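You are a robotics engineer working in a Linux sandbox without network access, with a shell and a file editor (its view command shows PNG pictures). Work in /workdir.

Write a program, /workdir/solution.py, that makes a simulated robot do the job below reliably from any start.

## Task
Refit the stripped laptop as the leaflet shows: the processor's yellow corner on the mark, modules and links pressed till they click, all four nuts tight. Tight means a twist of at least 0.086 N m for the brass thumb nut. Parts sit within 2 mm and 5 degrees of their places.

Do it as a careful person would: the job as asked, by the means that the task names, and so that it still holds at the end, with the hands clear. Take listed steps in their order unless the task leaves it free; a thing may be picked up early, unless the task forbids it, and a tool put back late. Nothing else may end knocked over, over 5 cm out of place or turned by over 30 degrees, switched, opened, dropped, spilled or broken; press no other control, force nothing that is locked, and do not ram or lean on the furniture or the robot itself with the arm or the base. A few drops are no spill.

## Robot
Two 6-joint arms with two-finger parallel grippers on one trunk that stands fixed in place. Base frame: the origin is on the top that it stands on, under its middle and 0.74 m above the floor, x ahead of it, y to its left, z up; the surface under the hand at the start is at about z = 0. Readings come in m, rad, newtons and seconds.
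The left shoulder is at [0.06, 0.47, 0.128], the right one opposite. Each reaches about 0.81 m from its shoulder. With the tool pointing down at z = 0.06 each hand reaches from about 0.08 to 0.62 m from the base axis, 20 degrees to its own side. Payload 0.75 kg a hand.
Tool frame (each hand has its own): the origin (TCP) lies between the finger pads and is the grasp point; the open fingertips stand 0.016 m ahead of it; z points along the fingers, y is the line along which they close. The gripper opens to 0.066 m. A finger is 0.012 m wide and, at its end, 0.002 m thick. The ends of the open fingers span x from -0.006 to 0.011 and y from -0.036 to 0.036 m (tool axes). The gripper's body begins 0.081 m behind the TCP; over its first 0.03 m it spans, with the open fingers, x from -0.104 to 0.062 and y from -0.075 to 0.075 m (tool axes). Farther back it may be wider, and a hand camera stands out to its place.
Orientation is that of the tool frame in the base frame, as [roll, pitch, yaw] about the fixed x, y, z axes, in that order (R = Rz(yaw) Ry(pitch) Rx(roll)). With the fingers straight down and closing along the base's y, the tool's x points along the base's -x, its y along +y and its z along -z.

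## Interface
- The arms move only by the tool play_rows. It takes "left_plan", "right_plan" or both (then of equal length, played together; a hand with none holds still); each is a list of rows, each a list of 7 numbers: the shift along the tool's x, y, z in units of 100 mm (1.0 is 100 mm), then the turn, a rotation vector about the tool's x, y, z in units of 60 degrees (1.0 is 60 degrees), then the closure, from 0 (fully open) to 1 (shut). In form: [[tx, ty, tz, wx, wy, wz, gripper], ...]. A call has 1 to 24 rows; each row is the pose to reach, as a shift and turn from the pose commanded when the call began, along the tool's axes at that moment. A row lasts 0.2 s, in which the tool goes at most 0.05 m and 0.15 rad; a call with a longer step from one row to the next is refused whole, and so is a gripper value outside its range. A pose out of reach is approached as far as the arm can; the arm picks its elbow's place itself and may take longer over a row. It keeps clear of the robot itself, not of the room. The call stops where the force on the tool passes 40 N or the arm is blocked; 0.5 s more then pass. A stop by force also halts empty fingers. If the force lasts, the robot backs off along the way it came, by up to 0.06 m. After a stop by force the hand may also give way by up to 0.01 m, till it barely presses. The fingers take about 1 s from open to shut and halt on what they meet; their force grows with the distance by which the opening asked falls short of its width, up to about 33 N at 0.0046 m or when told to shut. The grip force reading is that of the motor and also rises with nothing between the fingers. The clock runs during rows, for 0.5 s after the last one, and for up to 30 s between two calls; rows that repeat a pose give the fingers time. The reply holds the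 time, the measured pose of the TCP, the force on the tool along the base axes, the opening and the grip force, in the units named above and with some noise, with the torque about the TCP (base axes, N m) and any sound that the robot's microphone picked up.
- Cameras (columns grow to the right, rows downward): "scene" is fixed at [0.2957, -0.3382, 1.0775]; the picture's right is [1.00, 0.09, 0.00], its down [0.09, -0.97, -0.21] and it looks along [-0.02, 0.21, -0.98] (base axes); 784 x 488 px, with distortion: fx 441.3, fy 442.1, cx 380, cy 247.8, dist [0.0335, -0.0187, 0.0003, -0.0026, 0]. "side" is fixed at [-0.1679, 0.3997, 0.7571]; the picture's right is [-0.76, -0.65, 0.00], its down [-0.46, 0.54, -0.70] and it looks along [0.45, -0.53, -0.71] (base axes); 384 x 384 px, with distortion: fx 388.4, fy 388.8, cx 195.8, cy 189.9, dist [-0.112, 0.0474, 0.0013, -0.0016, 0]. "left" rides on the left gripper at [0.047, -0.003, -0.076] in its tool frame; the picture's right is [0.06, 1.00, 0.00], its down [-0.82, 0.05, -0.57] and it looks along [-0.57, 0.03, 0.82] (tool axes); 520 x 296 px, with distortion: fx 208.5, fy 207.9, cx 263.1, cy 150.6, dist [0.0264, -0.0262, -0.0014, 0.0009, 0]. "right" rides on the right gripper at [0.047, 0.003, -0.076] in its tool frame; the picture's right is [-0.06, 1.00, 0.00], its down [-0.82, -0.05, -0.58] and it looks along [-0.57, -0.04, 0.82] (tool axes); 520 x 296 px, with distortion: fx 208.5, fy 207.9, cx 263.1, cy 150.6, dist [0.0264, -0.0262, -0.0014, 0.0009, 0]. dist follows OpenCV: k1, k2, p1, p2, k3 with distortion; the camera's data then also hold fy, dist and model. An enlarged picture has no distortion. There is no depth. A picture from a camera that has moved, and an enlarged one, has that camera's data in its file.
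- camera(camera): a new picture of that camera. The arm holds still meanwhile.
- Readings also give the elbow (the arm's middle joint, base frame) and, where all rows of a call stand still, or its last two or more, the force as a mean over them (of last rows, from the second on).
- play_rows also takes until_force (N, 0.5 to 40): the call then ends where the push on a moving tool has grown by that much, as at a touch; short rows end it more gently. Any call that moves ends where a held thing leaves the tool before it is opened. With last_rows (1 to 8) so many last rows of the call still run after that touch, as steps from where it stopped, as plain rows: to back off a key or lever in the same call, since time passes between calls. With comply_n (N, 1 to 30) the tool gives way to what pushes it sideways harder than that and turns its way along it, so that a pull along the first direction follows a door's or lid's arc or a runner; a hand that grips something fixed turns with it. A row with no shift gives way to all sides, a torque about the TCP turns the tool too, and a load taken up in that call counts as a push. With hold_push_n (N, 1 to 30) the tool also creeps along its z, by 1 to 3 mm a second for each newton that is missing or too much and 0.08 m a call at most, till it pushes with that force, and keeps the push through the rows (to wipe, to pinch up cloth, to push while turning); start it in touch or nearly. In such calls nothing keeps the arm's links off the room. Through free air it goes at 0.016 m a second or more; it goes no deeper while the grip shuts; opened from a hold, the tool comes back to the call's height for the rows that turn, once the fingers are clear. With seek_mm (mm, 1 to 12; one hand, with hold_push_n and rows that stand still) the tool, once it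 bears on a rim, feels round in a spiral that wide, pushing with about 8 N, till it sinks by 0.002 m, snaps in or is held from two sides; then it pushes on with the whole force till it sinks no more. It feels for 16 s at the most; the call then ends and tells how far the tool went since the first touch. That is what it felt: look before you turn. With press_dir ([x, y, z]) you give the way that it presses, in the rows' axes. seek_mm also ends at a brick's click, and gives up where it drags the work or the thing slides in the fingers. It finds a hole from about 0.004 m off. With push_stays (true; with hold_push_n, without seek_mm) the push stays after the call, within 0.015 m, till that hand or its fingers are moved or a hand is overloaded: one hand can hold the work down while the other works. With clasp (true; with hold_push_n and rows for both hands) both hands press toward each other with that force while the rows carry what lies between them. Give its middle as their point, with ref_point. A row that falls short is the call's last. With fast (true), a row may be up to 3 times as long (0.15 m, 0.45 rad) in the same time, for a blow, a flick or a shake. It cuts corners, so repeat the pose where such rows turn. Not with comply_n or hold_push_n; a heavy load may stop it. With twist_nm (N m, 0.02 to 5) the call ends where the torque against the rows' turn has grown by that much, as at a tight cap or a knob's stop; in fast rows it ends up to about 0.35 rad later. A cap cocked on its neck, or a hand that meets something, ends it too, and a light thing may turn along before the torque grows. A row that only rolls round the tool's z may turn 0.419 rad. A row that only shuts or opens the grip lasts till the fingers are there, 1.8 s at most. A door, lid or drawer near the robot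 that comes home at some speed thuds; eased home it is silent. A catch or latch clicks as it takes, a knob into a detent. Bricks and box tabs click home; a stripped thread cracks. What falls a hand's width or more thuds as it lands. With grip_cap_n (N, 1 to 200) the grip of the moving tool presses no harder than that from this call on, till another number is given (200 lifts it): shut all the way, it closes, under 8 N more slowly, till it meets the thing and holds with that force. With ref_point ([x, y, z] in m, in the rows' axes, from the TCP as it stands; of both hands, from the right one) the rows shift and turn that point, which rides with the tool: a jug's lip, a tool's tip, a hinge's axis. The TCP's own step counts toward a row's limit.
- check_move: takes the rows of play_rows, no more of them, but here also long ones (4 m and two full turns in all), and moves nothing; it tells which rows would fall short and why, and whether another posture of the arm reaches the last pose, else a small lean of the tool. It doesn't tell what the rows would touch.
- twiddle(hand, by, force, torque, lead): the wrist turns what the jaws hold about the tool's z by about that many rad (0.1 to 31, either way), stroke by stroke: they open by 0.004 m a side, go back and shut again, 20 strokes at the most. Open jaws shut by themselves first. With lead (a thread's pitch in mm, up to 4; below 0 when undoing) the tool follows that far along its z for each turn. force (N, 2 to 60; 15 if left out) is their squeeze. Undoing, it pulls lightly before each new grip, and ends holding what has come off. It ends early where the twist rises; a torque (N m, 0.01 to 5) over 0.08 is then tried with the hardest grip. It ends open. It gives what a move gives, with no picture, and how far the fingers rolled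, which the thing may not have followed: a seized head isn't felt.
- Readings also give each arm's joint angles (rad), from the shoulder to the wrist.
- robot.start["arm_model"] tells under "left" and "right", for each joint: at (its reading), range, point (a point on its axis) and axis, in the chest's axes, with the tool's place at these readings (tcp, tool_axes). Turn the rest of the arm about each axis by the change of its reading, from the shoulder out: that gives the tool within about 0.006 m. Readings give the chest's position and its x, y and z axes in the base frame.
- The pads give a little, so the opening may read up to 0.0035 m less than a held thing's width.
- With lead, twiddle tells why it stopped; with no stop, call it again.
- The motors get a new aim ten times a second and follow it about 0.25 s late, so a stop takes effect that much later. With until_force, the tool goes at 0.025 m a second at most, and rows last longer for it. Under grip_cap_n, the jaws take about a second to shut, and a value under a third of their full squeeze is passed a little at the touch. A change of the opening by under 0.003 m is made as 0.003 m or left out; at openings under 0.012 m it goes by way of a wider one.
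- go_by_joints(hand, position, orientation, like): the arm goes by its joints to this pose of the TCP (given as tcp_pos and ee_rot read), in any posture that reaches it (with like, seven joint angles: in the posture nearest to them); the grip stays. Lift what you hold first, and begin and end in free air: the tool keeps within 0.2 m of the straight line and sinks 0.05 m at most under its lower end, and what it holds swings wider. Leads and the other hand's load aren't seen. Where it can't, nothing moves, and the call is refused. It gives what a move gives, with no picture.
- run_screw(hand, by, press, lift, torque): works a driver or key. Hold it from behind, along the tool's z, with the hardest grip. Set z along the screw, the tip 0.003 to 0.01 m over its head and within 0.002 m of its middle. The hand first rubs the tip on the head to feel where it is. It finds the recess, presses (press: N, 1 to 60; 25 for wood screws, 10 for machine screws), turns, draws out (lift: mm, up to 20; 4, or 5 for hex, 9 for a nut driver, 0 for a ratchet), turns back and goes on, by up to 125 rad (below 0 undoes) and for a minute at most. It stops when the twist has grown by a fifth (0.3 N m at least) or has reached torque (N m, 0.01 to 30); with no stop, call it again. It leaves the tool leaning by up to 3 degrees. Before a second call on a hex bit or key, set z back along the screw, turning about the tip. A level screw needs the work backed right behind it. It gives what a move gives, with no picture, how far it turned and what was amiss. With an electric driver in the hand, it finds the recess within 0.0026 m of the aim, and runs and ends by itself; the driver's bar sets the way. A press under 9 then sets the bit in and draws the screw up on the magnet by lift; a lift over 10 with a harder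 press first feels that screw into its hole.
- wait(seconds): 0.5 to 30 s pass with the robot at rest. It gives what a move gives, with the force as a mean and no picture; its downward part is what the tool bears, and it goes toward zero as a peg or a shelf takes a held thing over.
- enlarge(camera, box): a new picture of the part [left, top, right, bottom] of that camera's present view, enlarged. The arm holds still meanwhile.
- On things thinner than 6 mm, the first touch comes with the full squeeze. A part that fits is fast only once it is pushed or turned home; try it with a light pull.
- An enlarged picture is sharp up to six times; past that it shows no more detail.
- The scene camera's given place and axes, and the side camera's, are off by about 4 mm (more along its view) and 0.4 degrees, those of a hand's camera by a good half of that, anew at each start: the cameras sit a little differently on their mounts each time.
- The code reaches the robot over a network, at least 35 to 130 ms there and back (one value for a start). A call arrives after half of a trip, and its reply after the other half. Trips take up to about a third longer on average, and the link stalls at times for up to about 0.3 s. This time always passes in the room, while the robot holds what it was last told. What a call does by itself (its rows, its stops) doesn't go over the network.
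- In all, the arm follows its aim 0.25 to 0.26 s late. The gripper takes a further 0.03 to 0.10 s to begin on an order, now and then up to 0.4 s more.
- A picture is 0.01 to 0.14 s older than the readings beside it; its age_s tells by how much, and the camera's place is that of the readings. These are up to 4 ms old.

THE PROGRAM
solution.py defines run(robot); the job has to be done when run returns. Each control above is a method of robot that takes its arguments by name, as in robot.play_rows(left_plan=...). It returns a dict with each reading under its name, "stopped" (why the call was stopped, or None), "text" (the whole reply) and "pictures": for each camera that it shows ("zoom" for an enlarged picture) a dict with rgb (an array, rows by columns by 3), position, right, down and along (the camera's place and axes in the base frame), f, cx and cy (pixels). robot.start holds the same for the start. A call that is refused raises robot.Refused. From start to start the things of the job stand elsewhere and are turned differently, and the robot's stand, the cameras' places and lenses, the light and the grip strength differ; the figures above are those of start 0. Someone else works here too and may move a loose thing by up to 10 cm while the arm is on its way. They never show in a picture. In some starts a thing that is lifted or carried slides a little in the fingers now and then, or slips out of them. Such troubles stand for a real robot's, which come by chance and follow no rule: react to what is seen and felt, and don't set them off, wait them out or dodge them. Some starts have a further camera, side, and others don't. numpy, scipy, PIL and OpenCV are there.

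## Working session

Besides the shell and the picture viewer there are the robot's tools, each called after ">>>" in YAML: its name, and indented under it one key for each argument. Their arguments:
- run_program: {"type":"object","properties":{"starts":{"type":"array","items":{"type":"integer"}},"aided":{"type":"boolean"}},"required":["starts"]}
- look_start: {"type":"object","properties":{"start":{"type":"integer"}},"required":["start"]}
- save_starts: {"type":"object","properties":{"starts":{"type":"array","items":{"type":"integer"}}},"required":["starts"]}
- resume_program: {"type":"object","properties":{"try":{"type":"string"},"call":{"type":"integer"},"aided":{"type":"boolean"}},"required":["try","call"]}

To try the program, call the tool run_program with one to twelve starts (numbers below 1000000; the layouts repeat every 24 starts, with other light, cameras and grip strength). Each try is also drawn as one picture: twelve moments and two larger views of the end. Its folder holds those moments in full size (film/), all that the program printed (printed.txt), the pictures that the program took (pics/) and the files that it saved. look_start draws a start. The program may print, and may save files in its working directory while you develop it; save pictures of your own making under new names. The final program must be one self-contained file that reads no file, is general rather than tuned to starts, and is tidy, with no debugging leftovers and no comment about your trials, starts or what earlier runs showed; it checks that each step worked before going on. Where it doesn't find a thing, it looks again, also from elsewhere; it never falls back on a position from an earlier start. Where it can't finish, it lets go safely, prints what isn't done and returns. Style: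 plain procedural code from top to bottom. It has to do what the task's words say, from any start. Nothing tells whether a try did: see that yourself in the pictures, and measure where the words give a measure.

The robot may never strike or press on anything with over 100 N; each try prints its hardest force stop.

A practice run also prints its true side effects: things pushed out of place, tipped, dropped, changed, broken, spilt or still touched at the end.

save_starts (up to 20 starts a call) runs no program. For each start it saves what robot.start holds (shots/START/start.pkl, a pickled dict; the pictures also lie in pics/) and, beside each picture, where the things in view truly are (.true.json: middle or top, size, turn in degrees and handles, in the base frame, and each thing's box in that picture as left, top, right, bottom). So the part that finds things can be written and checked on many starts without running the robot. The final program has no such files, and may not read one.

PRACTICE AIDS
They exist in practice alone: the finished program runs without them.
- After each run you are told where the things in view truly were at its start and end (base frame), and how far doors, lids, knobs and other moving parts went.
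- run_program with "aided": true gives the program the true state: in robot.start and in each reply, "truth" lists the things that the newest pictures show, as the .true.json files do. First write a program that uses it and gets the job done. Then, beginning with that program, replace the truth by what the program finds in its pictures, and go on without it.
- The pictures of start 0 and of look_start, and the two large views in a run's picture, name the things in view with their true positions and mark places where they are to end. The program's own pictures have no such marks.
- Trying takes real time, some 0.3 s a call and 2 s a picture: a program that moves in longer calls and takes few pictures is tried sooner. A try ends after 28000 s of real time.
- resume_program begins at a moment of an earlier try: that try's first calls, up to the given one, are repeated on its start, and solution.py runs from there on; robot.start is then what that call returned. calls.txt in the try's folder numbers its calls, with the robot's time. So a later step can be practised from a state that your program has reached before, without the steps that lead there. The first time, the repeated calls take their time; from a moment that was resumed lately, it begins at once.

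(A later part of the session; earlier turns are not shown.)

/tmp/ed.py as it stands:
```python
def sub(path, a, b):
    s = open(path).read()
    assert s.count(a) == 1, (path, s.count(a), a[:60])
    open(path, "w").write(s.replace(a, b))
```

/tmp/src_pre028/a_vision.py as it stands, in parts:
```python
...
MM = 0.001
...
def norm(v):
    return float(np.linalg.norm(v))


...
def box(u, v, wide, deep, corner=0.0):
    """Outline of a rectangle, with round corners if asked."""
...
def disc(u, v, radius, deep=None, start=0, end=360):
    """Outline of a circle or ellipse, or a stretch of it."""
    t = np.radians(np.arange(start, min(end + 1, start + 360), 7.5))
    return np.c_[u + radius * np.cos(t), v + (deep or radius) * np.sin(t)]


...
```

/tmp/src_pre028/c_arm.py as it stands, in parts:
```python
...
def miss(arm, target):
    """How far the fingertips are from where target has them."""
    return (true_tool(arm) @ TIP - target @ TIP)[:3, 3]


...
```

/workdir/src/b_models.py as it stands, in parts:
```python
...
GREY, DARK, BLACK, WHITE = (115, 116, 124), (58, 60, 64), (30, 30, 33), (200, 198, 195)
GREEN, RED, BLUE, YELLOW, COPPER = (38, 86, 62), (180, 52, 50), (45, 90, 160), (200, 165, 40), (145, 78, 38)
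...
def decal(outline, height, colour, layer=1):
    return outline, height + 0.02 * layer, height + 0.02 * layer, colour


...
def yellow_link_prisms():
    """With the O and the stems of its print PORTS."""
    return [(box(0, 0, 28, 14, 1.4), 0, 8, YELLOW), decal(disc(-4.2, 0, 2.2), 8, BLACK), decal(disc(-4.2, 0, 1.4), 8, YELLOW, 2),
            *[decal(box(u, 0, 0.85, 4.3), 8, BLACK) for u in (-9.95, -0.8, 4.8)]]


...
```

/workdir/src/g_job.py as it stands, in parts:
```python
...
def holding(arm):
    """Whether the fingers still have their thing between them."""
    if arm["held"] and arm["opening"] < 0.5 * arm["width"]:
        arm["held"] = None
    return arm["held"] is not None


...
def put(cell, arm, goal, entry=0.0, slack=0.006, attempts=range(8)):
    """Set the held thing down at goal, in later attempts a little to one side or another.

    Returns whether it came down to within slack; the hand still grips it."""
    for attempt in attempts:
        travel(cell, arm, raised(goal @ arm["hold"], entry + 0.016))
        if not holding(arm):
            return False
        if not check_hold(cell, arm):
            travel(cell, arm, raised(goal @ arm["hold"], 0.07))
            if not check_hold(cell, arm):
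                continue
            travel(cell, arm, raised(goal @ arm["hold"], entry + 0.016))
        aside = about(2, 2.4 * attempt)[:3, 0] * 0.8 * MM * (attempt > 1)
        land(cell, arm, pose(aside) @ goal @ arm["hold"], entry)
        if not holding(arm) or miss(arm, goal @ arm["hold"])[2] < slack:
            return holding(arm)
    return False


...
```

```bash
cd /workdir && python - <<'EOF'
exec(open("/tmp/ed.py").read())
sub("src/b_models.py", '''    """With the O and the stems of its print PORTS."""
    return [(box(0, 0, 28, 14, 1.4), 0, 8, YELLOW), decal(disc(-4.2, 0, 2.2), 8, BLACK), decal(disc(-4.2, 0, 1.4), 8, YELLOW, 2),
            *[decal(box(u, 0, 0.85, 4.3), 8, BLACK) for u in (-9.95, -0.8, 4.8)]]
''', '''    """With the O of its print PORTS."""
    return [(box(0, 0, 28, 14, 1.4), 0, 8, YELLOW), decal(disc(-4.2, 0, 2.2), 8, BLACK), decal(disc(-4.2, 0, 1.4), 8, YELLOW, 2)]
''')
sub("src/g_job.py", '''        if not holding(arm) or miss(arm, goal @ arm["hold"])[2] < slack:
            return holding(arm)
''', '''        off = miss(arm, goal @ arm["hold"])
        if not holding(arm) or (off[2] < slack and norm(off[:2]) < 2.9 * MM):
            return holding(arm)
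''')
EOF
diff <(sed -n '/def yellow_link_prisms/,/^$/p' /tmp/src_pre028/b_models.py) <(sed -n '/def yellow_link_prisms/,/^$/p' src/b_models.py); ./dbg.sh '' && timeout 560 python dev/t53.py 27:26 27:34 27:46 27:37
```

```text
0a1,4
> def yellow_link_prisms():
>     """With the O of its print PORTS."""
>     return [(box(0, 0, 28, 14, 1.4), 0, 8, YELLOW), decal(disc(-4.2, 0, 2.2), 8, BLACK), decal(disc(-4.2, 0, 1.4), 8, YELLOW, 2)]
> 
27:26 19 34s batt0.85 red 0.82 fan0.78 blue0.77 fan0.76 radi0.76 driv0.74 driv0.74 port0.73 heat0.72 yell0.69 memo0.68 proc0.68 memo0.68 red 0.55 nut0.76 nut0.76 nut0.75 Tnut0.58
     others:
27:34 8 34s radi0.83 batt0.76 fan0.72 memo0.68 memo0.67 driv0.62 heat0.59 driv0.55
     others:
27:46 19 37s batt0.87 radi0.81 blue0.80 fan0.79 fan0.77 heat0.74 memo0.74 driv0.73 port0.72 memo0.71 driv0.70 yell0.70 proc0.69 red 0.67 red 0.63 nut0.76 nut0.76 nut0.65 Tnut0.64!!(200,-128)
     others:
27:37 19 36s batt0.87 red 0.84 blue0.82 fan0.78 port0.76 proc0.75 radi0.75 driv0.72 driv0.71 heat0.71 memo0.70 fan0.70 memo0.69 red 0.63 yell0.59 nut0.78 nut0.77 nut0.77 nut0.74
     others:
```

>>> run_program:
  starts: [40,41,42,43,44,47,50,57,70,58,48,49]

```text
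start 40: the program ran to its end; ended at 2672 s after 2184 calls; force stops 0; side effects: none; picture: runs/029_start40/film.png
truly, at the start (base frame, m): blower fan middle [0.394, 0.091, 0.014], turned -90.0 degrees; blue marked speaker middle [0.064, 0.14, 0.006], turned -116.0 degrees; blower fan middle [0.394, -0.373, 0.014], turned -90.0 degrees; red marked speaker middle [0.213, -0.353, 0.014], turned 159.0 degrees; processor middle [0.381, -0.456, 0.017], turned -90.0 degrees; copper heat sink middle [0.464, -0.141, 0.017], turned -90.0 degrees; purple port board middle [0.306, -0.455, 0.02], turned -90.0 degrees; flat battery middle [0.474, 0.159, 0.015], turned -90.0 degrees; memory module middle [0.393, 0.189, 0.018], turned -90.0 degrees; solid state drive middle [0.473, -0.381, 0.019], turned -90.0 degrees; memory module middle [0.331, 0.189, 0.018], turned -90.0 degrees; solid state drive middle [0.473, -0.496, 0.019], turned -90.0 degrees; radio card middle [0.269, 0.189, 0.018], turned -90.0 degrees; yellow link middle [0.4, -0.542, 0.012], turned -169.0 degrees; red link middle [0.45, -0.56, 0.012], turned -116.0 degrees; brass thumb nut middle [0.13, 0.039, 0.005], turned -75.0 degrees
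truly, at the end (base frame, m): blower fan middle [0.374, -0.022, 0.023], turned -90.0 degrees; blue marked speaker middle [0.235, -0.009, 0.023], turned -90.0 degrees; blower fan middle [0.375, -0.262, 0.023], turned -90.0 degrees; red marked speaker middle [0.236, -0.276, 0.023], turned -90.0 degrees; processor middle [0.37, -0.141, 0.025], turned -90.0 degrees; copper heat sink middle [0.381, -0.142, 0.026], turned -90.0 degrees; purple port board middle [0.318, -0.271, 0.022], turned -90.0 degrees; flat battery middle [0.243, -0.142, 0.023], turned -90.0 degrees; memory module middle [0.318, -0.182, 0.025], turned -90.0 degrees; solid state drive middle [0.322, -0.023, 0.027], turned -90.0 degrees; memory module middle [0.318, -0.102, 0.025], turned -90.0 degrees; solid state drive middle [0.284, -0.023, 0.027], turned -90.0 degrees; radio card middle [0.277, -0.262, 0.025], turned -90.0 degrees; yellow link middle [0.317, -0.238, 0.027], turned -89.0 degrees; red link middle [0.278, -0.142, 0.027], turned -90.0 degrees; brass thumb nut middle [0.353, -0.109, 0.034], turned 65.0 degrees
All parts are fitted.

start 41: the program ran to its end; ended at 3014 s after 2292 calls; force stops 0; side effects: none; picture: runs/029_start41/film.png
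truly, at the start (base frame, m): blower fan middle [0.394, 0.191, 0.014], turned -90.0 degrees; blue marked speaker middle [0.097, 0.006, 0.006], turned 36.0 degrees; blower fan middle [0.28, -0.433, 0.014], turned -98.0 degrees; red marked speaker middle [0.184, -0.32, 0.014], turned 173.0 degrees; processor middle [0.381, -0.356, 0.017], turned -90.0 degrees; copper heat sink middle [0.464, -0.041, 0.017], turned -90.0 degrees; purple port board middle [0.306, -0.355, 0.02], turned -90.0 degrees; flat battery middle [0.474, 0.259, 0.015], turned -90.0 degrees; memory module middle [0.393, 0.289, 0.018], turned -90.0 degrees; solid state drive middle [0.473, -0.281, 0.019], turned -90.0 degrees; memory module middle [0.331, 0.289, 0.018], turned -90.0 degrees; solid state drive middle [0.473, -0.396, 0.019], turned -90.0 degrees; radio card middle [0.269, 0.289, 0.018], turned -90.0 degrees; yellow link middle [0.531, -0.317, 0.004], turned 11.0 degrees; red link middle [0.497, -0.345, 0.012], turned 103.0 degrees; brass thumb nut middle [0.262, 0.181, 0.013], turned -50.0 degrees
truly, at the end (base frame, m): blower fan middle [0.374, 0.079, 0.023], turned -90.0 degrees; blue marked speaker middle [0.234, 0.094, 0.023], turned -90.0 degrees; blower fan middle [0.373, -0.16, 0.023], turned -90.0 degrees; red marked speaker middle [0.234, -0.174, 0.023], turned -90.0 degrees; processor middle [0.368, -0.04, 0.025], turned -90.0 degrees; copper heat sink middle [0.379, -0.041, 0.026], turned -90.0 degrees; purple port board middle [0.316, -0.169, 0.022], turned -90.0 degrees; flat battery middle [0.242, -0.04, 0.023], turned -90.0 degrees; memory module middle [0.317, -0.08, 0.025], turned -90.0 degrees; solid state drive middle [0.321, 0.079, 0.027], turned -90.0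 degrees; memory module middle [0.317, 0.0, 0.025], turned -90.0 degrees; solid state drive middle [0.283, 0.079, 0.027], turned -90.0 degrees; radio card middle [0.275, -0.16, 0.025], turned -92.0 degrees; yellow link middle [0.316, -0.136, 0.027], turned -90.0 degrees; red link middle [0.277, -0.04, 0.027], turned -89.0 degrees; brass thumb nut middle [0.352, -0.007, 0.034], turned 36.0 degrees
All parts are fitted.

start 42: the program ran to its end; ended at 2307 s after 1764 calls; force stops 0; side effects: none; picture: runs/029_start42/film.png
truly, at the start (base frame, m): blower fan middle [0.394, 0.191, 0.014], turned -90.0 degrees; blue marked speaker middle [0.198, 0.263, 0.014], turned -32.0 degrees; blower fan middle [0.394, -0.273, 0.014], turned -90.0 degrees; red marked speaker middle [0.256, -0.241, 0.014], turned 85.0 degrees; processor middle [0.381, -0.356, 0.017], turned -90.0 degrees; copper heat sink middle [0.464, -0.041, 0.017], turned -90.0 degrees; purple port board middle [0.306, -0.355, 0.02], turned -90.0 degrees; flat battery middle [0.474, 0.259, 0.015], turned -90.0 degrees; memory module middle [0.393, 0.289, 0.018], turned -90.0 degrees; solid state drive middle [0.473, -0.281, 0.019], turned -90.0 degrees; memory module middle [0.331, 0.289, 0.018], turned -90.0 degrees; solid state drive middle [0.473, -0.396, 0.019], turned -90.0 degrees; radio card middle [0.269, 0.289, 0.018], turned -90.0 degrees; yellow link middle [0.438, -0.45, 0.012], turned 49.0 degrees; red link middle [0.265, -0.488, 0.004], turned 174.0 degrees; brass thumb nut middle [0.14, 0.068, 0.005], turned -38.0 degrees
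truly, at the end (base frame, m): blower fan middle [0.372, 0.079, 0.023], turned -90.0 degrees; blue marked speaker middle [0.233, 0.094, 0.023], turned -90.0 degrees; blower fan middle [0.371, -0.161, 0.023], turned -90.0 degrees; red marked speaker middle [0.232, -0.173, 0.023], turned -90.0 degrees; processor middle [0.367, -0.04, 0.025], turned -90.0 degrees; copper heat sink middle [0.378, -0.041, 0.026], turned -90.0 degrees; purple port board middle [0.314, -0.17, 0.022], turned -90.0 degrees; flat battery middle [0.241, -0.04, 0.023], turned -90.0 degrees; memory module middle [0.315, -0.081, 0.025], turned -91.0 degrees; solid state drive middle [0.32, 0.078, 0.027], turned -91.0 degrees; memory module middle [0.316, -0.001, 0.025], turned -90.0 degrees; solid state drive middle [0.282, 0.079, 0.027], turned -91.0 degrees; radio card middle [0.273, -0.16, 0.025], turned -90.0 degrees; yellow link middle [0.314, -0.137, 0.027], turned -90.0 degrees; red link middle [0.275, -0.04, 0.027], turned -90.0 degrees; brass thumb nut middle [0.351, -0.008, 0.034], turned 136.0 degrees
All parts are fitted.

start 43: the program ran to its end; ended at 2354 s after 1666 calls; force stops 0; side effects: none; picture: runs/029_start43/film.png
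truly, at the start (base frame, m): blower fan middle [0.356, 0.204, 0.014], turned -160.0 degrees; blue marked speaker middle [0.187, 0.305, 0.015], turned -91.0 degrees; blower fan middle [0.251, -0.448, 0.014], turned -88.0 degrees; red marked speaker middle [0.3, -0.23, 0.014], turned 84.0 degrees; processor middle [0.381, -0.356, 0.017], turned -90.0 degrees; copper heat sink middle [0.464, -0.041, 0.017], turned -90.0 degrees; purple port board middle [0.306, -0.355, 0.02], turned -90.0 degrees; flat battery middle [0.539, 0.275, 0.013], turned -3.0 degrees; memory module middle [0.393, 0.289, 0.018], turned -90.0 degrees; solid state drive middle [0.473, -0.281, 0.019], turned -90.0 degrees; memory module middle [0.331, 0.289, 0.018], turned -90.0 degrees; solid state drive middle [0.473, -0.396, 0.019], turned -90.0 degrees; radio card middle [0.269, 0.289, 0.018], turned -90.0 degrees; yellow link middle [0.397, -0.495, 0.004], turned 133.0 degrees; red link middle [0.361, -0.432, 0.012], turned -123.0 degrees; brass thumb nut middle [0.118, 0.164, 0.005], turned 107.0 degrees
truly, at the end (base frame, m): blower fan middle [0.373, 0.08, 0.023], turned -90.0 degrees; blue marked speaker middle [0.234, 0.094, 0.023], turned -90.0 degrees; blower fan middle [0.372, -0.16, 0.023], turned -90.0 degrees; red marked speaker middle [0.232, -0.173, 0.023], turned -90.0 degrees; processor middle [0.367, -0.039, 0.025], turned -90.0 degrees; copper heat sink middle [0.378, -0.041, 0.026], turned -90.0 degrees; purple port board middle [0.314, -0.168, 0.022], turned -90.0 degrees; flat battery middle [0.241, -0.039, 0.023], turned -90.0 degrees; memory module middle [0.316, -0.08, 0.025], turned -91.0 degrees; solid state drive middle [0.32, 0.079, 0.027], turned -91.0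 degrees; memory module middle [0.316, 0.0, 0.025], turned -91.0 degrees; solid state drive middle [0.282, 0.079, 0.027], turned -90.0 degrees; radio card middle [0.273, -0.16, 0.025], turned -92.0 degrees; yellow link middle [0.314, -0.136, 0.027], turned -90.0 degrees; red link middle [0.276, -0.04, 0.027], turned -90.0 degrees; brass thumb nut middle [0.235, 0.061, 0.034], turned -171.0 degrees
All parts are fitted.

start 44: the program ran to its end; ended at 3137 s after 2480 calls; force stops 0; side effects: none; picture: runs/029_start44/film.png
truly, at the start (base frame, m): blower fan middle [0.394, 0.191, 0.014], turned -90.0 degrees; blue marked speaker middle [0.193, 0.298, 0.014], turned 0.0 degrees; blower fan middle [0.365, -0.273, 0.014], turned 93.0 degrees; red marked speaker middle [0.293, -0.259, 0.014], turned -90.0 degrees; processor middle [0.381, -0.356, 0.017], turned -90.0 degrees; copper heat sink middle [0.464, -0.041, 0.017], turned -90.0 degrees; purple port board middle [0.306, -0.355, 0.02], turned -90.0 degrees; flat battery middle [0.474, 0.259, 0.015], turned -90.0 degrees; memory module middle [0.393, 0.289, 0.018], turned -90.0 degrees; solid state drive middle [0.473, -0.281, 0.019], turned -90.0 degrees; memory module middle [0.331, 0.289, 0.018], turned -90.0 degrees; solid state drive middle [0.473, -0.396, 0.019], turned -90.0 degrees; radio card middle [0.269, 0.289, 0.018], turned -90.0 degrees; yellow link middle [0.294, -0.491, 0.004], turned -19.0 degrees; red link middle [0.537, -0.29, 0.004], turned -17.0 degrees; brass thumb nut middle [0.284, 0.203, 0.013], turned -55.0 degrees
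truly, at the end (base frame, m): blower fan middle [0.373, 0.078, 0.023], turned -90.0 degrees; blue marked speaker middle [0.233, 0.093, 0.023], turned -90.0 degrees; blower fan middle [0.371, -0.162, 0.023], turned -90.0 degrees; red marked speaker middle [0.231, -0.175, 0.023], turned -90.0 degrees; processor middle [0.367, -0.042, 0.025], turned -90.0 degrees; copper heat sink middle [0.378, -0.043, 0.026], turned -90.0 degrees; purple port board middle [0.313, -0.171, 0.022], turned -91.0 degrees; flat battery middle [0.24, -0.042, 0.023], turned -90.0 degrees; memory module middle [0.315, -0.082, 0.025], turned -91.0 degrees; solid state drive middle [0.32, 0.077, 0.027], turned -90.0 degrees; memory module middle [0.315, -0.002, 0.025], turned -90.0 degrees; solid state drive middle [0.282, 0.078, 0.027], turned -90.0 degrees; radio card middle [0.272, -0.161, 0.025], turned -90.0 degrees; yellow link middle [0.294, -0.491, 0.004], turned -19.0 degrees; red link middle [0.537, -0.29, 0.004], turned -17.0 degrees; brass thumb nut middle [0.35, -0.009, 0.034], turned 32.0 degrees
Not done: a red link is not fitted; a yellow link is not fitted

start 47: the program ran to its end; ended at 3290 s after 2671 calls; force stops 0; side effects: none; picture: runs/029_start47/film.png
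truly, at the start (base frame, m): blower fan middle [0.358, 0.155, 0.014], turned -75.0 degrees; blue marked speaker middle [0.194, 0.246, 0.014], turned 16.0 degrees; blower fan middle [0.324, -0.481, 0.014], turned -155.0 degrees; red marked speaker middle [0.293, -0.309, 0.014], turned -90.0 degrees; processor middle [0.381, -0.406, 0.017], turned -90.0 degrees; copper heat sink middle [0.464, -0.091, 0.017], turned -90.0 degrees; purple port board middle [0.306, -0.405, 0.02], turned -90.0 degrees; flat battery middle [0.541, 0.229, 0.013], turned 9.0 degrees; memory module middle [0.393, 0.239, 0.018], turned -90.0 degrees; solid state drive middle [0.473, -0.331, 0.019], turned -90.0 degrees; memory module middle [0.331, 0.239, 0.018], turned -90.0 degrees; solid state drive middle [0.473, -0.446, 0.019], turned -90.0 degrees; radio card middle [0.269, 0.239, 0.018], turned -90.0 degrees; yellow link middle [0.199, -0.452, 0.012], turned 9.0 degrees; red link middle [0.509, -0.389, 0.012], turned 9.0 degrees; brass thumb nut middle [0.034, 0.084, 0.005], turned 57.0 degrees
truly, at the end (base frame, m): blower fan middle [0.372, 0.026, 0.023], turned -90.0 degrees; blue marked speaker middle [0.233, 0.04, 0.023], turned -90.0 degrees; blower fan middle [0.372, -0.214, 0.023], turned -90.0 degrees; red marked speaker middle [0.233, -0.227, 0.023], turned -90.0 degrees; processor middle [0.367, -0.093, 0.025], turned -90.0 degrees; copper heat sink middle [0.378, -0.094, 0.026], turned -90.0 degrees; purple port board middle [0.315, -0.223, 0.022], turned -90.0 degrees; flat battery middle [0.241, -0.094, 0.023], turned -90.0 degrees; memory module middle [0.316, -0.133, 0.025], turned -90.0 degrees; solid state drive middle [0.32, 0.026, 0.027], turned -91.0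 degrees; memory module middle [0.316, -0.053, 0.025], turned -90.0 degrees; solid state drive middle [0.282, 0.026, 0.027], turned -90.0 degrees; radio card middle [0.274, -0.213, 0.025], turned -90.0 degrees; yellow link middle [0.315, -0.189, 0.027], turned -90.0 degrees; red link middle [0.276, -0.093, 0.027], turned -90.0 degrees; brass thumb nut middle [0.235, 0.008, 0.034], turned 84.0 degrees
All parts are fitted.

start 50: the program ran to its end; ended at 2343 s after 1825 calls; force stops 0; side effects: none; picture: runs/029_start50/film.png
truly, at the start (base frame, m): blower fan middle [0.394, 0.191, 0.014], turned -90.0 degrees; blue marked speaker middle [0.164, 0.263, 0.011], turned 89.0 degrees; blower fan middle [0.394, -0.273, 0.014], turned -90.0 degrees; red marked speaker middle [0.189, -0.253, 0.014], turned 88.0 degrees; processor middle [0.381, -0.356, 0.017], turned -90.0 degrees; copper heat sink middle [0.464, -0.041, 0.017], turned -90.0 degrees; purple port board middle [0.306, -0.355, 0.02], turned -90.0 degrees; flat battery middle [0.474, 0.259, 0.015], turned -90.0 degrees; memory module middle [0.393, 0.289, 0.018], turned -90.0 degrees; solid state drive middle [0.473, -0.281, 0.019], turned -90.0 degrees; memory module middle [0.331, 0.289, 0.018], turned -90.0 degrees; solid state drive middle [0.472, -0.396, 0.019], turned -91.0 degrees; radio card middle [0.269, 0.289, 0.018], turned -90.0 degrees; yellow link middle [0.497, -0.418, 0.012], turned 68.0 degrees; red link middle [0.223, -0.446, 0.012], turned 151.0 degrees; brass thumb nut middle [0.177, 0.212, 0.007], turned -92.0 degrees
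truly, at the end (base frame, m): blower fan middle [0.372, 0.078, 0.023], turned -90.0 degrees; blue marked speaker middle [0.232, 0.092, 0.023], turned -90.0 degrees; blower fan middle [0.371, -0.162, 0.023], turned -90.0 degrees; red marked speaker middle [0.231, -0.175, 0.023], turned -90.0 degrees; processor middle [0.366, -0.042, 0.025], turned -90.0 degrees; copper heat sink middle [0.377, -0.043, 0.026], turned -90.0 degrees; purple port board middle [0.313, -0.171, 0.022], turned -91.0 degrees; flat battery middle [0.24, -0.042, 0.023], turned -90.0 degrees; memory module middle [0.315, -0.082, 0.025], turned -90.0 degrees; solid state drive middle [0.319, 0.077, 0.027], turned -90.0 degrees; memory module middle [0.315, -0.002, 0.025], turned -90.0 degrees; solid state drive middle [0.281, 0.077, 0.027], turned -91.0 degrees; radio card middle [0.273, -0.162, 0.025], turned -90.0 degrees; yellow link middle [0.314, -0.138, 0.027], turned -90.0 degrees; red link middle [0.275, -0.042, 0.027], turned -90.0 degrees; brass thumb nut middle [0.35, -0.009, 0.034], turned 176.0 degrees
All parts are fitted.

start 57: the program ran to its end; ended at 2623 s after 2136 calls; force stops 0; side effects: none; picture: runs/029_start57/film.png
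truly, at the start (base frame, m): blower fan middle [0.394, 0.191, 0.014], turned -90.0 degrees; blue marked speaker middle [0.093, 0.257, 0.006], turned 132.0 degrees; blower fan middle [0.373, -0.251, 0.014], turned 160.0 degrees; red marked speaker middle [0.099, -0.031, 0.006], turned 80.0 degrees; processor middle [0.381, -0.356, 0.017], turned -90.0 degrees; copper heat sink middle [0.464, -0.041, 0.017], turned -90.0 degrees; purple port board middle [0.306, -0.355, 0.02], turned -90.0 degrees; flat battery middle [0.531, 0.291, 0.013], turned 3.0 degrees; memory module middle [0.393, 0.289, 0.018], turned -90.0 degrees; solid state drive middle [0.473, -0.281, 0.019], turned -90.0 degrees; memory module middle [0.331, 0.289, 0.018], turned -90.0 degrees; solid state drive middle [0.473, -0.396, 0.019], turned -90.0 degrees; radio card middle [0.269, 0.289, 0.018], turned -90.0 degrees; yellow link middle [0.377, -0.45, 0.012], turned -21.0 degrees; red link middle [0.192, -0.399, 0.012], turned 36.0 degrees; brass thumb nut middle [0.178, 0.153, 0.007], turned 89.0 degrees
truly, at the end (base frame, m): blower fan middle [0.374, 0.081, 0.023], turned -90.0 degrees; blue marked speaker middle [0.235, 0.095, 0.023], turned -90.0 degrees; blower fan middle [0.373, -0.159, 0.023], turned -90.0 degrees; red marked speaker middle [0.235, -0.172, 0.023], turned -90.0 degrees; processor middle [0.369, -0.038, 0.025], turned -90.0 degrees; copper heat sink middle [0.38, -0.04, 0.026], turned -90.0 degrees; purple port board middle [0.316, -0.167, 0.022], turned -90.0 degrees; flat battery middle [0.243, -0.039, 0.023], turned -90.0 degrees; memory module middle [0.317, -0.079, 0.025], turned -91.0 degrees; solid state drive middle [0.322, 0.08, 0.027], turned -90.0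 degrees; memory module middle [0.318, 0.001, 0.025], turned -90.0 degrees; solid state drive middle [0.284, 0.08, 0.027], turned -90.0 degrees; radio card middle [0.275, -0.159, 0.025], turned -91.0 degrees; yellow link middle [0.316, -0.135, 0.027], turned 89.0 degrees; red link middle [0.277, -0.039, 0.027], turned -90.0 degrees; brass thumb nut middle [0.353, -0.006, 0.034], turned -138.0 degrees
All parts are fitted.

start 70: the program ran to its end; ended at 2463 s after 1882 calls; force stops 0; side effects: none; picture: runs/029_start70/film.png
truly, at the start (base frame, m): blower fan middle [0.394, 0.191, 0.014], turned -90.0 degrees; blue marked speaker middle [0.2, 0.188, 0.014], turned -99.0 degrees; blower fan middle [0.4, -0.493, 0.011], turned 18.0 degrees; red marked speaker middle [0.099, -0.055, 0.006], turned -151.0 degrees; processor middle [0.381, -0.356, 0.017], turned -90.0 degrees; copper heat sink middle [0.464, -0.041, 0.017], turned -90.0 degrees; purple port board middle [0.306, -0.355, 0.02], turned -90.0 degrees; flat battery middle [0.474, 0.259, 0.015], turned -90.0 degrees; memory module middle [0.393, 0.289, 0.018], turned -90.0 degrees; solid state drive middle [0.473, -0.281, 0.019], turned -90.0 degrees; memory module middle [0.331, 0.289, 0.018], turned -90.0 degrees; solid state drive middle [0.473, -0.396, 0.019], turned -90.0 degrees; radio card middle [0.269, 0.289, 0.018], turned -90.0 degrees; yellow link middle [0.483, -0.49, 0.004], turned 167.0 degrees; red link middle [0.511, -0.265, 0.012], turned 174.0 degrees; brass thumb nut middle [0.288, 0.192, 0.013], turned 109.0 degrees
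truly, at the end (base frame, m): blower fan middle [0.372, 0.079, 0.023], turned -91.0 degrees; blue marked speaker middle [0.233, 0.092, 0.023], turned -90.0 degrees; blower fan middle [0.372, -0.162, 0.023], turned -91.0 degrees; red marked speaker middle [0.233, -0.175, 0.023], turned -90.0 degrees; processor middle [0.367, -0.041, 0.025], turned -90.0 degrees; copper heat sink middle [0.378, -0.042, 0.026], turned -90.0 degrees; purple port board middle [0.315, -0.171, 0.022], turned -90.0 degrees; flat battery middle [0.241, -0.041, 0.023], turned -90.0 degrees; memory module middle [0.316, -0.082, 0.025], turned -90.0 degrees; solid state drive middle [0.32, 0.077, 0.027], turned -90.0 degrees; memory module middle [0.316, -0.002, 0.025], turned -90.0 degrees; solid state drive middle [0.282, 0.077, 0.027], turned -90.0 degrees; radio card middle [0.273, -0.162, 0.025], turned -90.0 degrees; yellow link middle [0.315, -0.138, 0.027], turned -90.0 degrees; red link middle [0.276, -0.042, 0.027], turned -91.0 degrees; brass thumb nut middle [0.351, -0.009, 0.034], turned -159.0 degrees
All parts are fitted.

start 58: the program ran to its end; ended at 2559 s after 1892 calls; force stops 0; side effects: none; picture: runs/029_start58/film.png
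truly, at the start (base frame, m): blower fan middle [0.394, 0.091, 0.014], turned -90.0 degrees; blue marked speaker middle [0.207, 0.12, 0.014], turned 169.0 degrees; blower fan middle [0.339, -0.349, 0.014], turned -76.0 degrees; red marked speaker middle [0.082, -0.268, 0.006], turned 7.0 degrees; processor middle [0.381, -0.456, 0.017], turned -90.0 degrees; copper heat sink middle [0.464, -0.141, 0.017], turned -90.0 degrees; purple port board middle [0.306, -0.455, 0.02], turned -90.0 degrees; flat battery middle [0.474, 0.159, 0.015], turned -90.0 degrees; memory module middle [0.393, 0.189, 0.018], turned -90.0 degrees; solid state drive middle [0.473, -0.381, 0.019], turned -90.0 degrees; memory module middle [0.331, 0.189, 0.018], turned -90.0 degrees; solid state drive middle [0.473, -0.496, 0.019], turned -90.0 degrees; radio card middle [0.269, 0.189, 0.018], turned -90.0 degrees; yellow link middle [0.262, -0.549, 0.012], turned 177.0 degrees; red link middle [0.199, -0.52, 0.012], turned 104.0 degrees; brass thumb nut middle [0.114, -0.06, 0.005], turned -16.0 degrees
truly, at the end (base frame, m): blower fan middle [0.371, -0.023, 0.023], turned -90.0 degrees; blue marked speaker middle [0.231, -0.01, 0.023], turned -90.0 degrees; blower fan middle [0.371, -0.264, 0.023], turned -90.0 degrees; red marked speaker middle [0.231, -0.277, 0.023], turned -90.0 degrees; processor middle [0.366, -0.143, 0.025], turned -90.0 degrees; copper heat sink middle [0.377, -0.144, 0.026], turned -90.0 degrees; purple port board middle [0.313, -0.273, 0.022], turned -90.0 degrees; flat battery middle [0.239, -0.143, 0.023], turned -90.0 degrees; memory module middle [0.314, -0.183, 0.025], turned -90.0 degrees; solid state drive middle [0.318, -0.024, 0.027], turned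 -90.0 degrees; memory module middle [0.314, -0.103, 0.025], turned -90.0 degrees; solid state drive middle [0.28, -0.024, 0.027], turned -90.0 degrees; radio card middle [0.272, -0.263, 0.025], turned -90.0 degrees; yellow link middle [0.313, -0.239, 0.027], turned -90.0 degrees; red link middle [0.274, -0.143, 0.027], turned -91.0 degrees; brass thumb nut middle [0.233, -0.244, 0.034], turned -161.0 degrees
All parts are fitted.

start 48: the program ran to its end; ended at 5220 s after 3384 calls; force stops 0; side effects: none; picture: runs/029_start48/film.png
truly, at the start (base frame, m): blower fan middle [0.394, 0.091, 0.014], turned -90.0 degrees; blue marked speaker middle [0.165, 0.108, 0.01], turned 143.0 degrees; blower fan middle [0.395, -0.373, 0.014], turned -90.0 degrees; red marked speaker middle [0.266, -0.375, 0.014], turned 93.0 degrees; processor middle [0.381, -0.456, 0.017], turned -90.0 degrees; copper heat sink middle [0.464, -0.141, 0.017], turned -90.0 degrees; purple port board middle [0.306, -0.455, 0.02], turned -90.0 degrees; flat battery middle [0.537, 0.234, 0.013], turned -19.0 degrees; memory module middle [0.393, 0.189, 0.018], turned -90.0 degrees; solid state drive middle [0.473, -0.381, 0.019], turned -90.0 degrees; memory module middle [0.331, 0.189, 0.018], turned -90.0 degrees; solid state drive middle [0.473, -0.496, 0.019], turned -90.0 degrees; radio card middle [0.269, 0.189, 0.018], turned -90.0 degrees; yellow link middle [0.192, -0.507, 0.012], turned -85.0 degrees; red link middle [0.315, -0.319, 0.012], turned -92.0 degrees; brass thumb nut middle [0.09, 0.049, 0.005], turned 67.0 degrees
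truly, at the end (base frame, m): blower fan middle [0.373, -0.02, 0.023], turned -90.0 degrees; blue marked speaker middle [0.233, -0.006, 0.023], turned -90.0 degrees; blower fan middle [0.372, -0.26, 0.023], turned -90.0 degrees; red marked speaker middle [0.234, -0.273, 0.023], turned -90.0 degrees; processor middle [0.367, -0.139, 0.025], turned -90.0 degrees; copper heat sink middle [0.379, -0.14, 0.026], turned -90.0 degrees; purple port board middle [0.315, -0.269, 0.022], turned -90.0 degrees; flat battery middle [0.538, 0.235, 0.013], turned -20.0 degrees; memory module middle [0.393, 0.19, 0.018], turned -90.0 degrees; solid state drive middle [0.473, -0.38, 0.019], turned -90.0 degrees; memory module middle [0.331, 0.19, 0.018], turned -90.0 degrees; solid state drive middle [0.473, -0.495, 0.019], turned -90.0 degrees; radio card middle [0.272, 0.051, 0.011], turned -2.0 degrees; yellow link middle [0.192, -0.507, 0.012], turned -85.0 degrees; red link middle [0.315, -0.318, 0.012], turned -92.0 degrees; brass thumb nut middle [0.09, 0.049, 0.005], turned 67.0 degrees
Not done: a radio card is not fitted; a drive is not fitted; a drive is not fitted; a memory module is not fitted; a memory module is not fitted; a battery is not fitted; a nut is not fitted; a nut is not fitted; a red link is not fitted; a yellow link is not fitted

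start 49: the program ran to its end; ended at 2508 s after 1845 calls; force stops 0; side effects: none; picture: runs/029_start49/film.png
truly, at the start (base frame, m): blower fan middle [0.394, 0.191, 0.014], turned -90.0 degrees; blue marked speaker middle [0.191, 0.225, 0.014], turned -165.0 degrees; blower fan middle [0.397, -0.468, 0.014], turned -78.0 degrees; red marked speaker middle [0.228, -0.259, 0.014], turned 44.0 degrees; processor middle [0.381, -0.356, 0.017], turned -90.0 degrees; copper heat sink middle [0.464, -0.041, 0.017], turned -90.0 degrees; purple port board middle [0.306, -0.355, 0.02], turned -90.0 degrees; flat battery middle [0.474, 0.259, 0.015], turned -90.0 degrees; memory module middle [0.393, 0.289, 0.018], turned -90.0 degrees; solid state drive middle [0.473, -0.281, 0.019], turned -90.0 degrees; memory module middle [0.331, 0.289, 0.018], turned -90.0 degrees; solid state drive middle [0.473, -0.396, 0.019], turned -90.0 degrees; radio card middle [0.269, 0.289, 0.018], turned -90.0 degrees; yellow link middle [0.227, -0.416, 0.012], turned 119.0 degrees; red link middle [0.331, -0.448, 0.012], turned -146.0 degrees; brass thumb nut middle [0.082, 0.247, 0.005], turned -156.0 degrees
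truly, at the end (base frame, m): blower fan middle [0.374, 0.079, 0.023], turned -90.0 degrees; blue marked speaker middle [0.235, 0.093, 0.023], turned -90.0 degrees; blower fan middle [0.373, -0.161, 0.023], turned -90.0 degrees; red marked speaker middle [0.234, -0.174, 0.023], turned -90.0 degrees; processor middle [0.369, -0.04, 0.025], turned -90.0 degrees; copper heat sink middle [0.38, -0.041, 0.026], turned -90.0 degrees; purple port board middle [0.316, -0.17, 0.022], turned -91.0 degrees; flat battery middle [0.242, -0.041, 0.023], turned -90.0 degrees; memory module middle [0.317, -0.081, 0.025], turned -90.0 degrees; solid state drive middle [0.321, 0.078, 0.027], turned -91.0 degrees; memory module middle [0.317, -0.001, 0.025], turned -90.0 degrees; solid state drive middle [0.283, 0.078, 0.027], turned -90.0 degrees; radio card middle [0.275, -0.161, 0.025], turned -91.0 degrees; yellow link middle [0.316, -0.137, 0.027], turned -90.0 degrees; red link middle [0.277, -0.041, 0.027], turned -90.0 degrees; brass thumb nut middle [0.236, 0.06, 0.034], turned -77.0 degrees
All parts are fitted.
```

```bash
cd /workdir; sed -n '/===== red link/,$p' runs/029_start44/log.txt | grep -v -E "opening|travel|learn|park|match other|steer" | cut -c1-220 | head -90
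```

```text
1876   2438  ===== red link 0
1882   2450    survey 0s d249_survey 
1893   2456    survey 3s d252_survey redlink0.47
1904   2467    survey 3s d255_survey redlink0.47 redlink0.46
1910   2479    survey 0s d256_survey redlink0.47 redlink0.46
1916   2489        adopt redlink [0.9 -28.7 13.5 h0.9 t0.1] [0.67]
1916   2489    survey 1s d257_survey redlink0.67 redlink0.47 redlink0.46
1916   2489   search -> True 13s
1917   2489   plan red link [0.9 -28.7 13.5 h0.9 t0.1] right lean 0 cost 2.5 final True open 38 hold [ 0.   2.4 20.5] goal [0.0 -29.0 22.6 h0.0 t0.0] 0s
1921   2495    recognise redlink [-0.3 -28.6 13.1 h2.4 t11.0] s0.12 d [-1.2  0.2 -0.3][7.7 7.8 1.4] d258_rredlink
1921   2495   spot -> False
1925   2501    survey 1s d259_survey redlink0.49
1936   2508    survey 2s d262_survey redlink0.49 redlink0.46
1947   2518    survey 2s d265_survey redlink0.49 redlink0.46 redlink0.45
1953   2532        adopt redlink [0.6 -28.7 13.6 h1.0 t0.1] [0.66]
1953   2532    survey 1s d266_survey redlink0.66 redlink0.49 redlink0.46
1953   2532   search -> True 12s
1954   2532   plan red link [0.6 -28.7 13.6 h1.0 t0.1] right lean 0 cost 2.3 final True open 38 hold [ 0.   2.4 20.5] goal [0.0 -29.0 22.6 h0.0 t0.0] 0s
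1958   2538    recognise redlink [-0.3 -28.5 13.3 h-177.8 t10.1] s0.14 d [-0.9  0.3 -0.3][ -11.4   10.7 -178.1] d267_rredlink
1958   2538   spot -> False
1962   2544    survey 1s d268_survey redlink0.51
1973   2550    survey 3s d271_survey redlink0.51 redlink0.46
1984   2561    survey 2s d274_survey redlink0.51 redlink0.46 redlink0.45
1990   2575        adopt redlink [0.7 -29.1 14.4 h1.2 t0.0] [0.66]
1990   2575    survey 1s d275_survey redlink0.66 redlink0.51 redlink0.46
1990   2575   search -> True 12s
1991   2575   plan red link [0.7 -29.1 14.4 h1.2 t0.0] right lean 0 cost 1.5 final True open 38 hold [ 0.   2.4 20.5] goal [0.0 -29.0 22.6 h0.0 t0.0] 0s
1995   2580    recognise redlink [-0.5 -28.4 13.3 h-177.6 t12.0] s0.20 d [-1.1  0.7 -1.1][ -12.7   13.8 -177.8] d276_rredlink
1995   2580   spot -> False
1999   2587    survey 1s d277_survey redlink0.52
2010   2593    survey 2s d280_survey redlink0.52 redlink0.45
2021   2604    survey 2s d283_survey redlink0.52 redlink0.45 redlink0.45
2027   2617        adopt redlink [0.9 -28.8 13.1 h-179.0 t0.1] [0.69]
2027   2617    survey 1s d284_survey redlink0.69 redlink0.52 redlink0.45
2027   2617   search -> True 11s
2028   2617   plan red link [0.9 -28.8 13.1 h-179.0 t0.1] right lean 0 cost 2.9 final True open 38 hold [-0.  -2.4 20.5] goal [0.0 -29.0 22.6 h0.0 t0.0] 0s
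2032   2623    recognise redlink [-0.5 -27.8 12.4 h-177.3 t13.4] s0.13 d [ 1.4 -1.1 -0.7][-9.7 -9.2  1.7] d285_rredlink
2032   2623   spot -> False
2036   2629    survey 1s d286_survey redlink0.54
2047   2635    survey 2s d289_survey redlink0.54 redlink0.45
2058   2646    survey 2s d292_survey redlink0.54 redlink0.45 redlink0.45
2064   2660        adopt redlink [0.7 -28.9 13.2 h-179.1 t0.0] [0.65]
2064   2660    survey 1s d293_survey redlink0.65 redlink0.54 redlink0.45
2064   2660   search -> True 12s
2065   2660   plan red link [0.7 -28.9 13.2 h-179.1 t0.0] right lean 0 cost 2.7 final True open 38 hold [-0.  -2.4 20.5] goal [0.0 -29.0 22.6 h0.0 t0.0] 0s
2069   2665    recognise redlink [-0.2 -28.3 13.1 h2.4 t10.5] s0.16 d [ 0.9 -0.6 -0.1][  12.   -11.  -177.9] d294_rredlink
2069   2665   spot -> False
2073   2672    survey 1s d295_survey redlink0.51
2084   2678    survey 2s d298_survey redlink0.51 redlink0.45
2095   2688    survey 2s d301_survey redlink0.51 redlink0.46 redlink0.45
2101   2702        adopt redlink [0.8 -28.9 13.5 h-179.2 t0.0] [0.67]
2101   2702    survey 1s d302_survey redlink0.67 redlink0.51 redlink0.46
2101   2702   search -> True 11s
2102   2702   plan red link [0.8 -28.9 13.5 h-179.2 t0.0] right lean 0 cost 2.5 final True open 38 hold [-0.  -2.4 20.5] goal [0.0 -29.0 22.6 h0.0 t0.0] 0s
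2106   2708    recognise redlink [-0.2 -28.7 13.3 h-177.8 t9.6] s0.15 d [ 1.1 -0.2 -0.2][-6.4 -7.   1.4] d303_rredlink
2106   2708   spot -> False
2110   2714    survey 1s d304_survey redlink0.48
2121   2720    survey 2s d307_survey redlink0.48 redlink0.45
2132   2731    survey 2s d310_survey redlink0.48 redlink0.46 redlink0.45
2138   2744        adopt redlink [0.8 -29.1 14.2 h-178.9 t0.1] [0.65]
2138   2744    survey 1s d311_survey redlink0.65 redlink0.48 redlink0.46
2138   2744   search -> True 11s
2139   2744   plan red link [0.8 -29.1 14.2 h-178.9 t0.1] right lean 0 cost 1.7 final True open 38 hold [-0.  -2.4 20.5] goal [0.0 -29.0 22.6 h0.0 t0.0] 0s
2143   2750    recognise redlink [-0.0 -30.1 15.6 h-178.8 t8.8] s0.20 d [0.8 1.  1.3][ 8.4 -2.5  0.1] d312_rredlink
2143   2750   spot -> False
2147   2756    survey 1s d313_survey redlink0.48
2158   2762    survey 2s d316_survey redlink0.48 redlink0.47
2169   2773    survey 3s d319_survey redlink0.48 redlink0.47 redlink0.44
2175   2787        adopt redlink [0.9 -28.6 13.2 h-179.0 t0.0] [0.66]
2175   2787    survey 1s d320_survey redlink0.66 redlink0.48 redlink0.47
2175   2787   search -> True 12s
2176   2787   plan red link [0.9 -28.6 13.2 h-179.0 t0.0] right lean 0 cost 2.8 final True open 38 hold [-0.  -2.4 20.5] goal [0.0 -29.0 22.6 h0.0 t0.0] 0s
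2180   2792    recognise redlink [-0.3 -28.6 13.4 h-177.7 t10.3] s0.15 d [ 1.2 -0.   0.2][-6.7 -7.8  1.3] d321_rredlink
2180   2792   spot -> False
2184   2799    survey 1s d322_survey redlink0.51
2195   2805    survey 2s d325_survey redlink0.51 redlink0.46
2206   2816    survey 2s d328_survey redlink0.51 redlink0.46 redlink0.45
2212   2828        adopt redlink [0.7 -29.0 13.7 h-178.9 t0.1] [0.68]
2212   2828    survey 1s d329_survey redlink0.68 redlink0.51 redlink0.46
2212   2828   search -> True 11s
2213   2828   plan red link [0.7 -29.0 13.7 h-178.9 t0.1] right lean 0 cost 2.3 final True open 38 hold [-0.  -2.4 20.5] goal [0.0 -29.0 22.6 h0.0 t0.0] 0s
2217   2834    recognise redlink [-0.2 -28.3 13.4 h2.3 t11.1] s0.15 d [ 0.9 -0.7 -0.3][  11.6  -12.7 -178. ] d330_rredlink
2217   2834   spot -> False
2221   2840    survey 1s d331_survey redlink0.52
2232   2846    survey 2s d334_survey redlink0.52 redlink0.46
2243   2857    survey 2s d337_survey redlink0.52 redlink0.46 redlink0.44
2249   2870        adopt redlink [1.0 -28.8 13.5 h-179.1 t0.0] [0.66]
2249   2870    survey 1s d338_survey redlink0.66 redlink0.52 redlink0.46
2249   2870   search -> True 11s
2250   2870   plan red link [1.0 -28.8 13.5 h-179.1 t0.0] right lean 0 cost 2.5 final True open 38 hold [-0.  -2.4 20.5] goal [0.0 -29.0 22.6 h0.0 t0.0] 0s
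```

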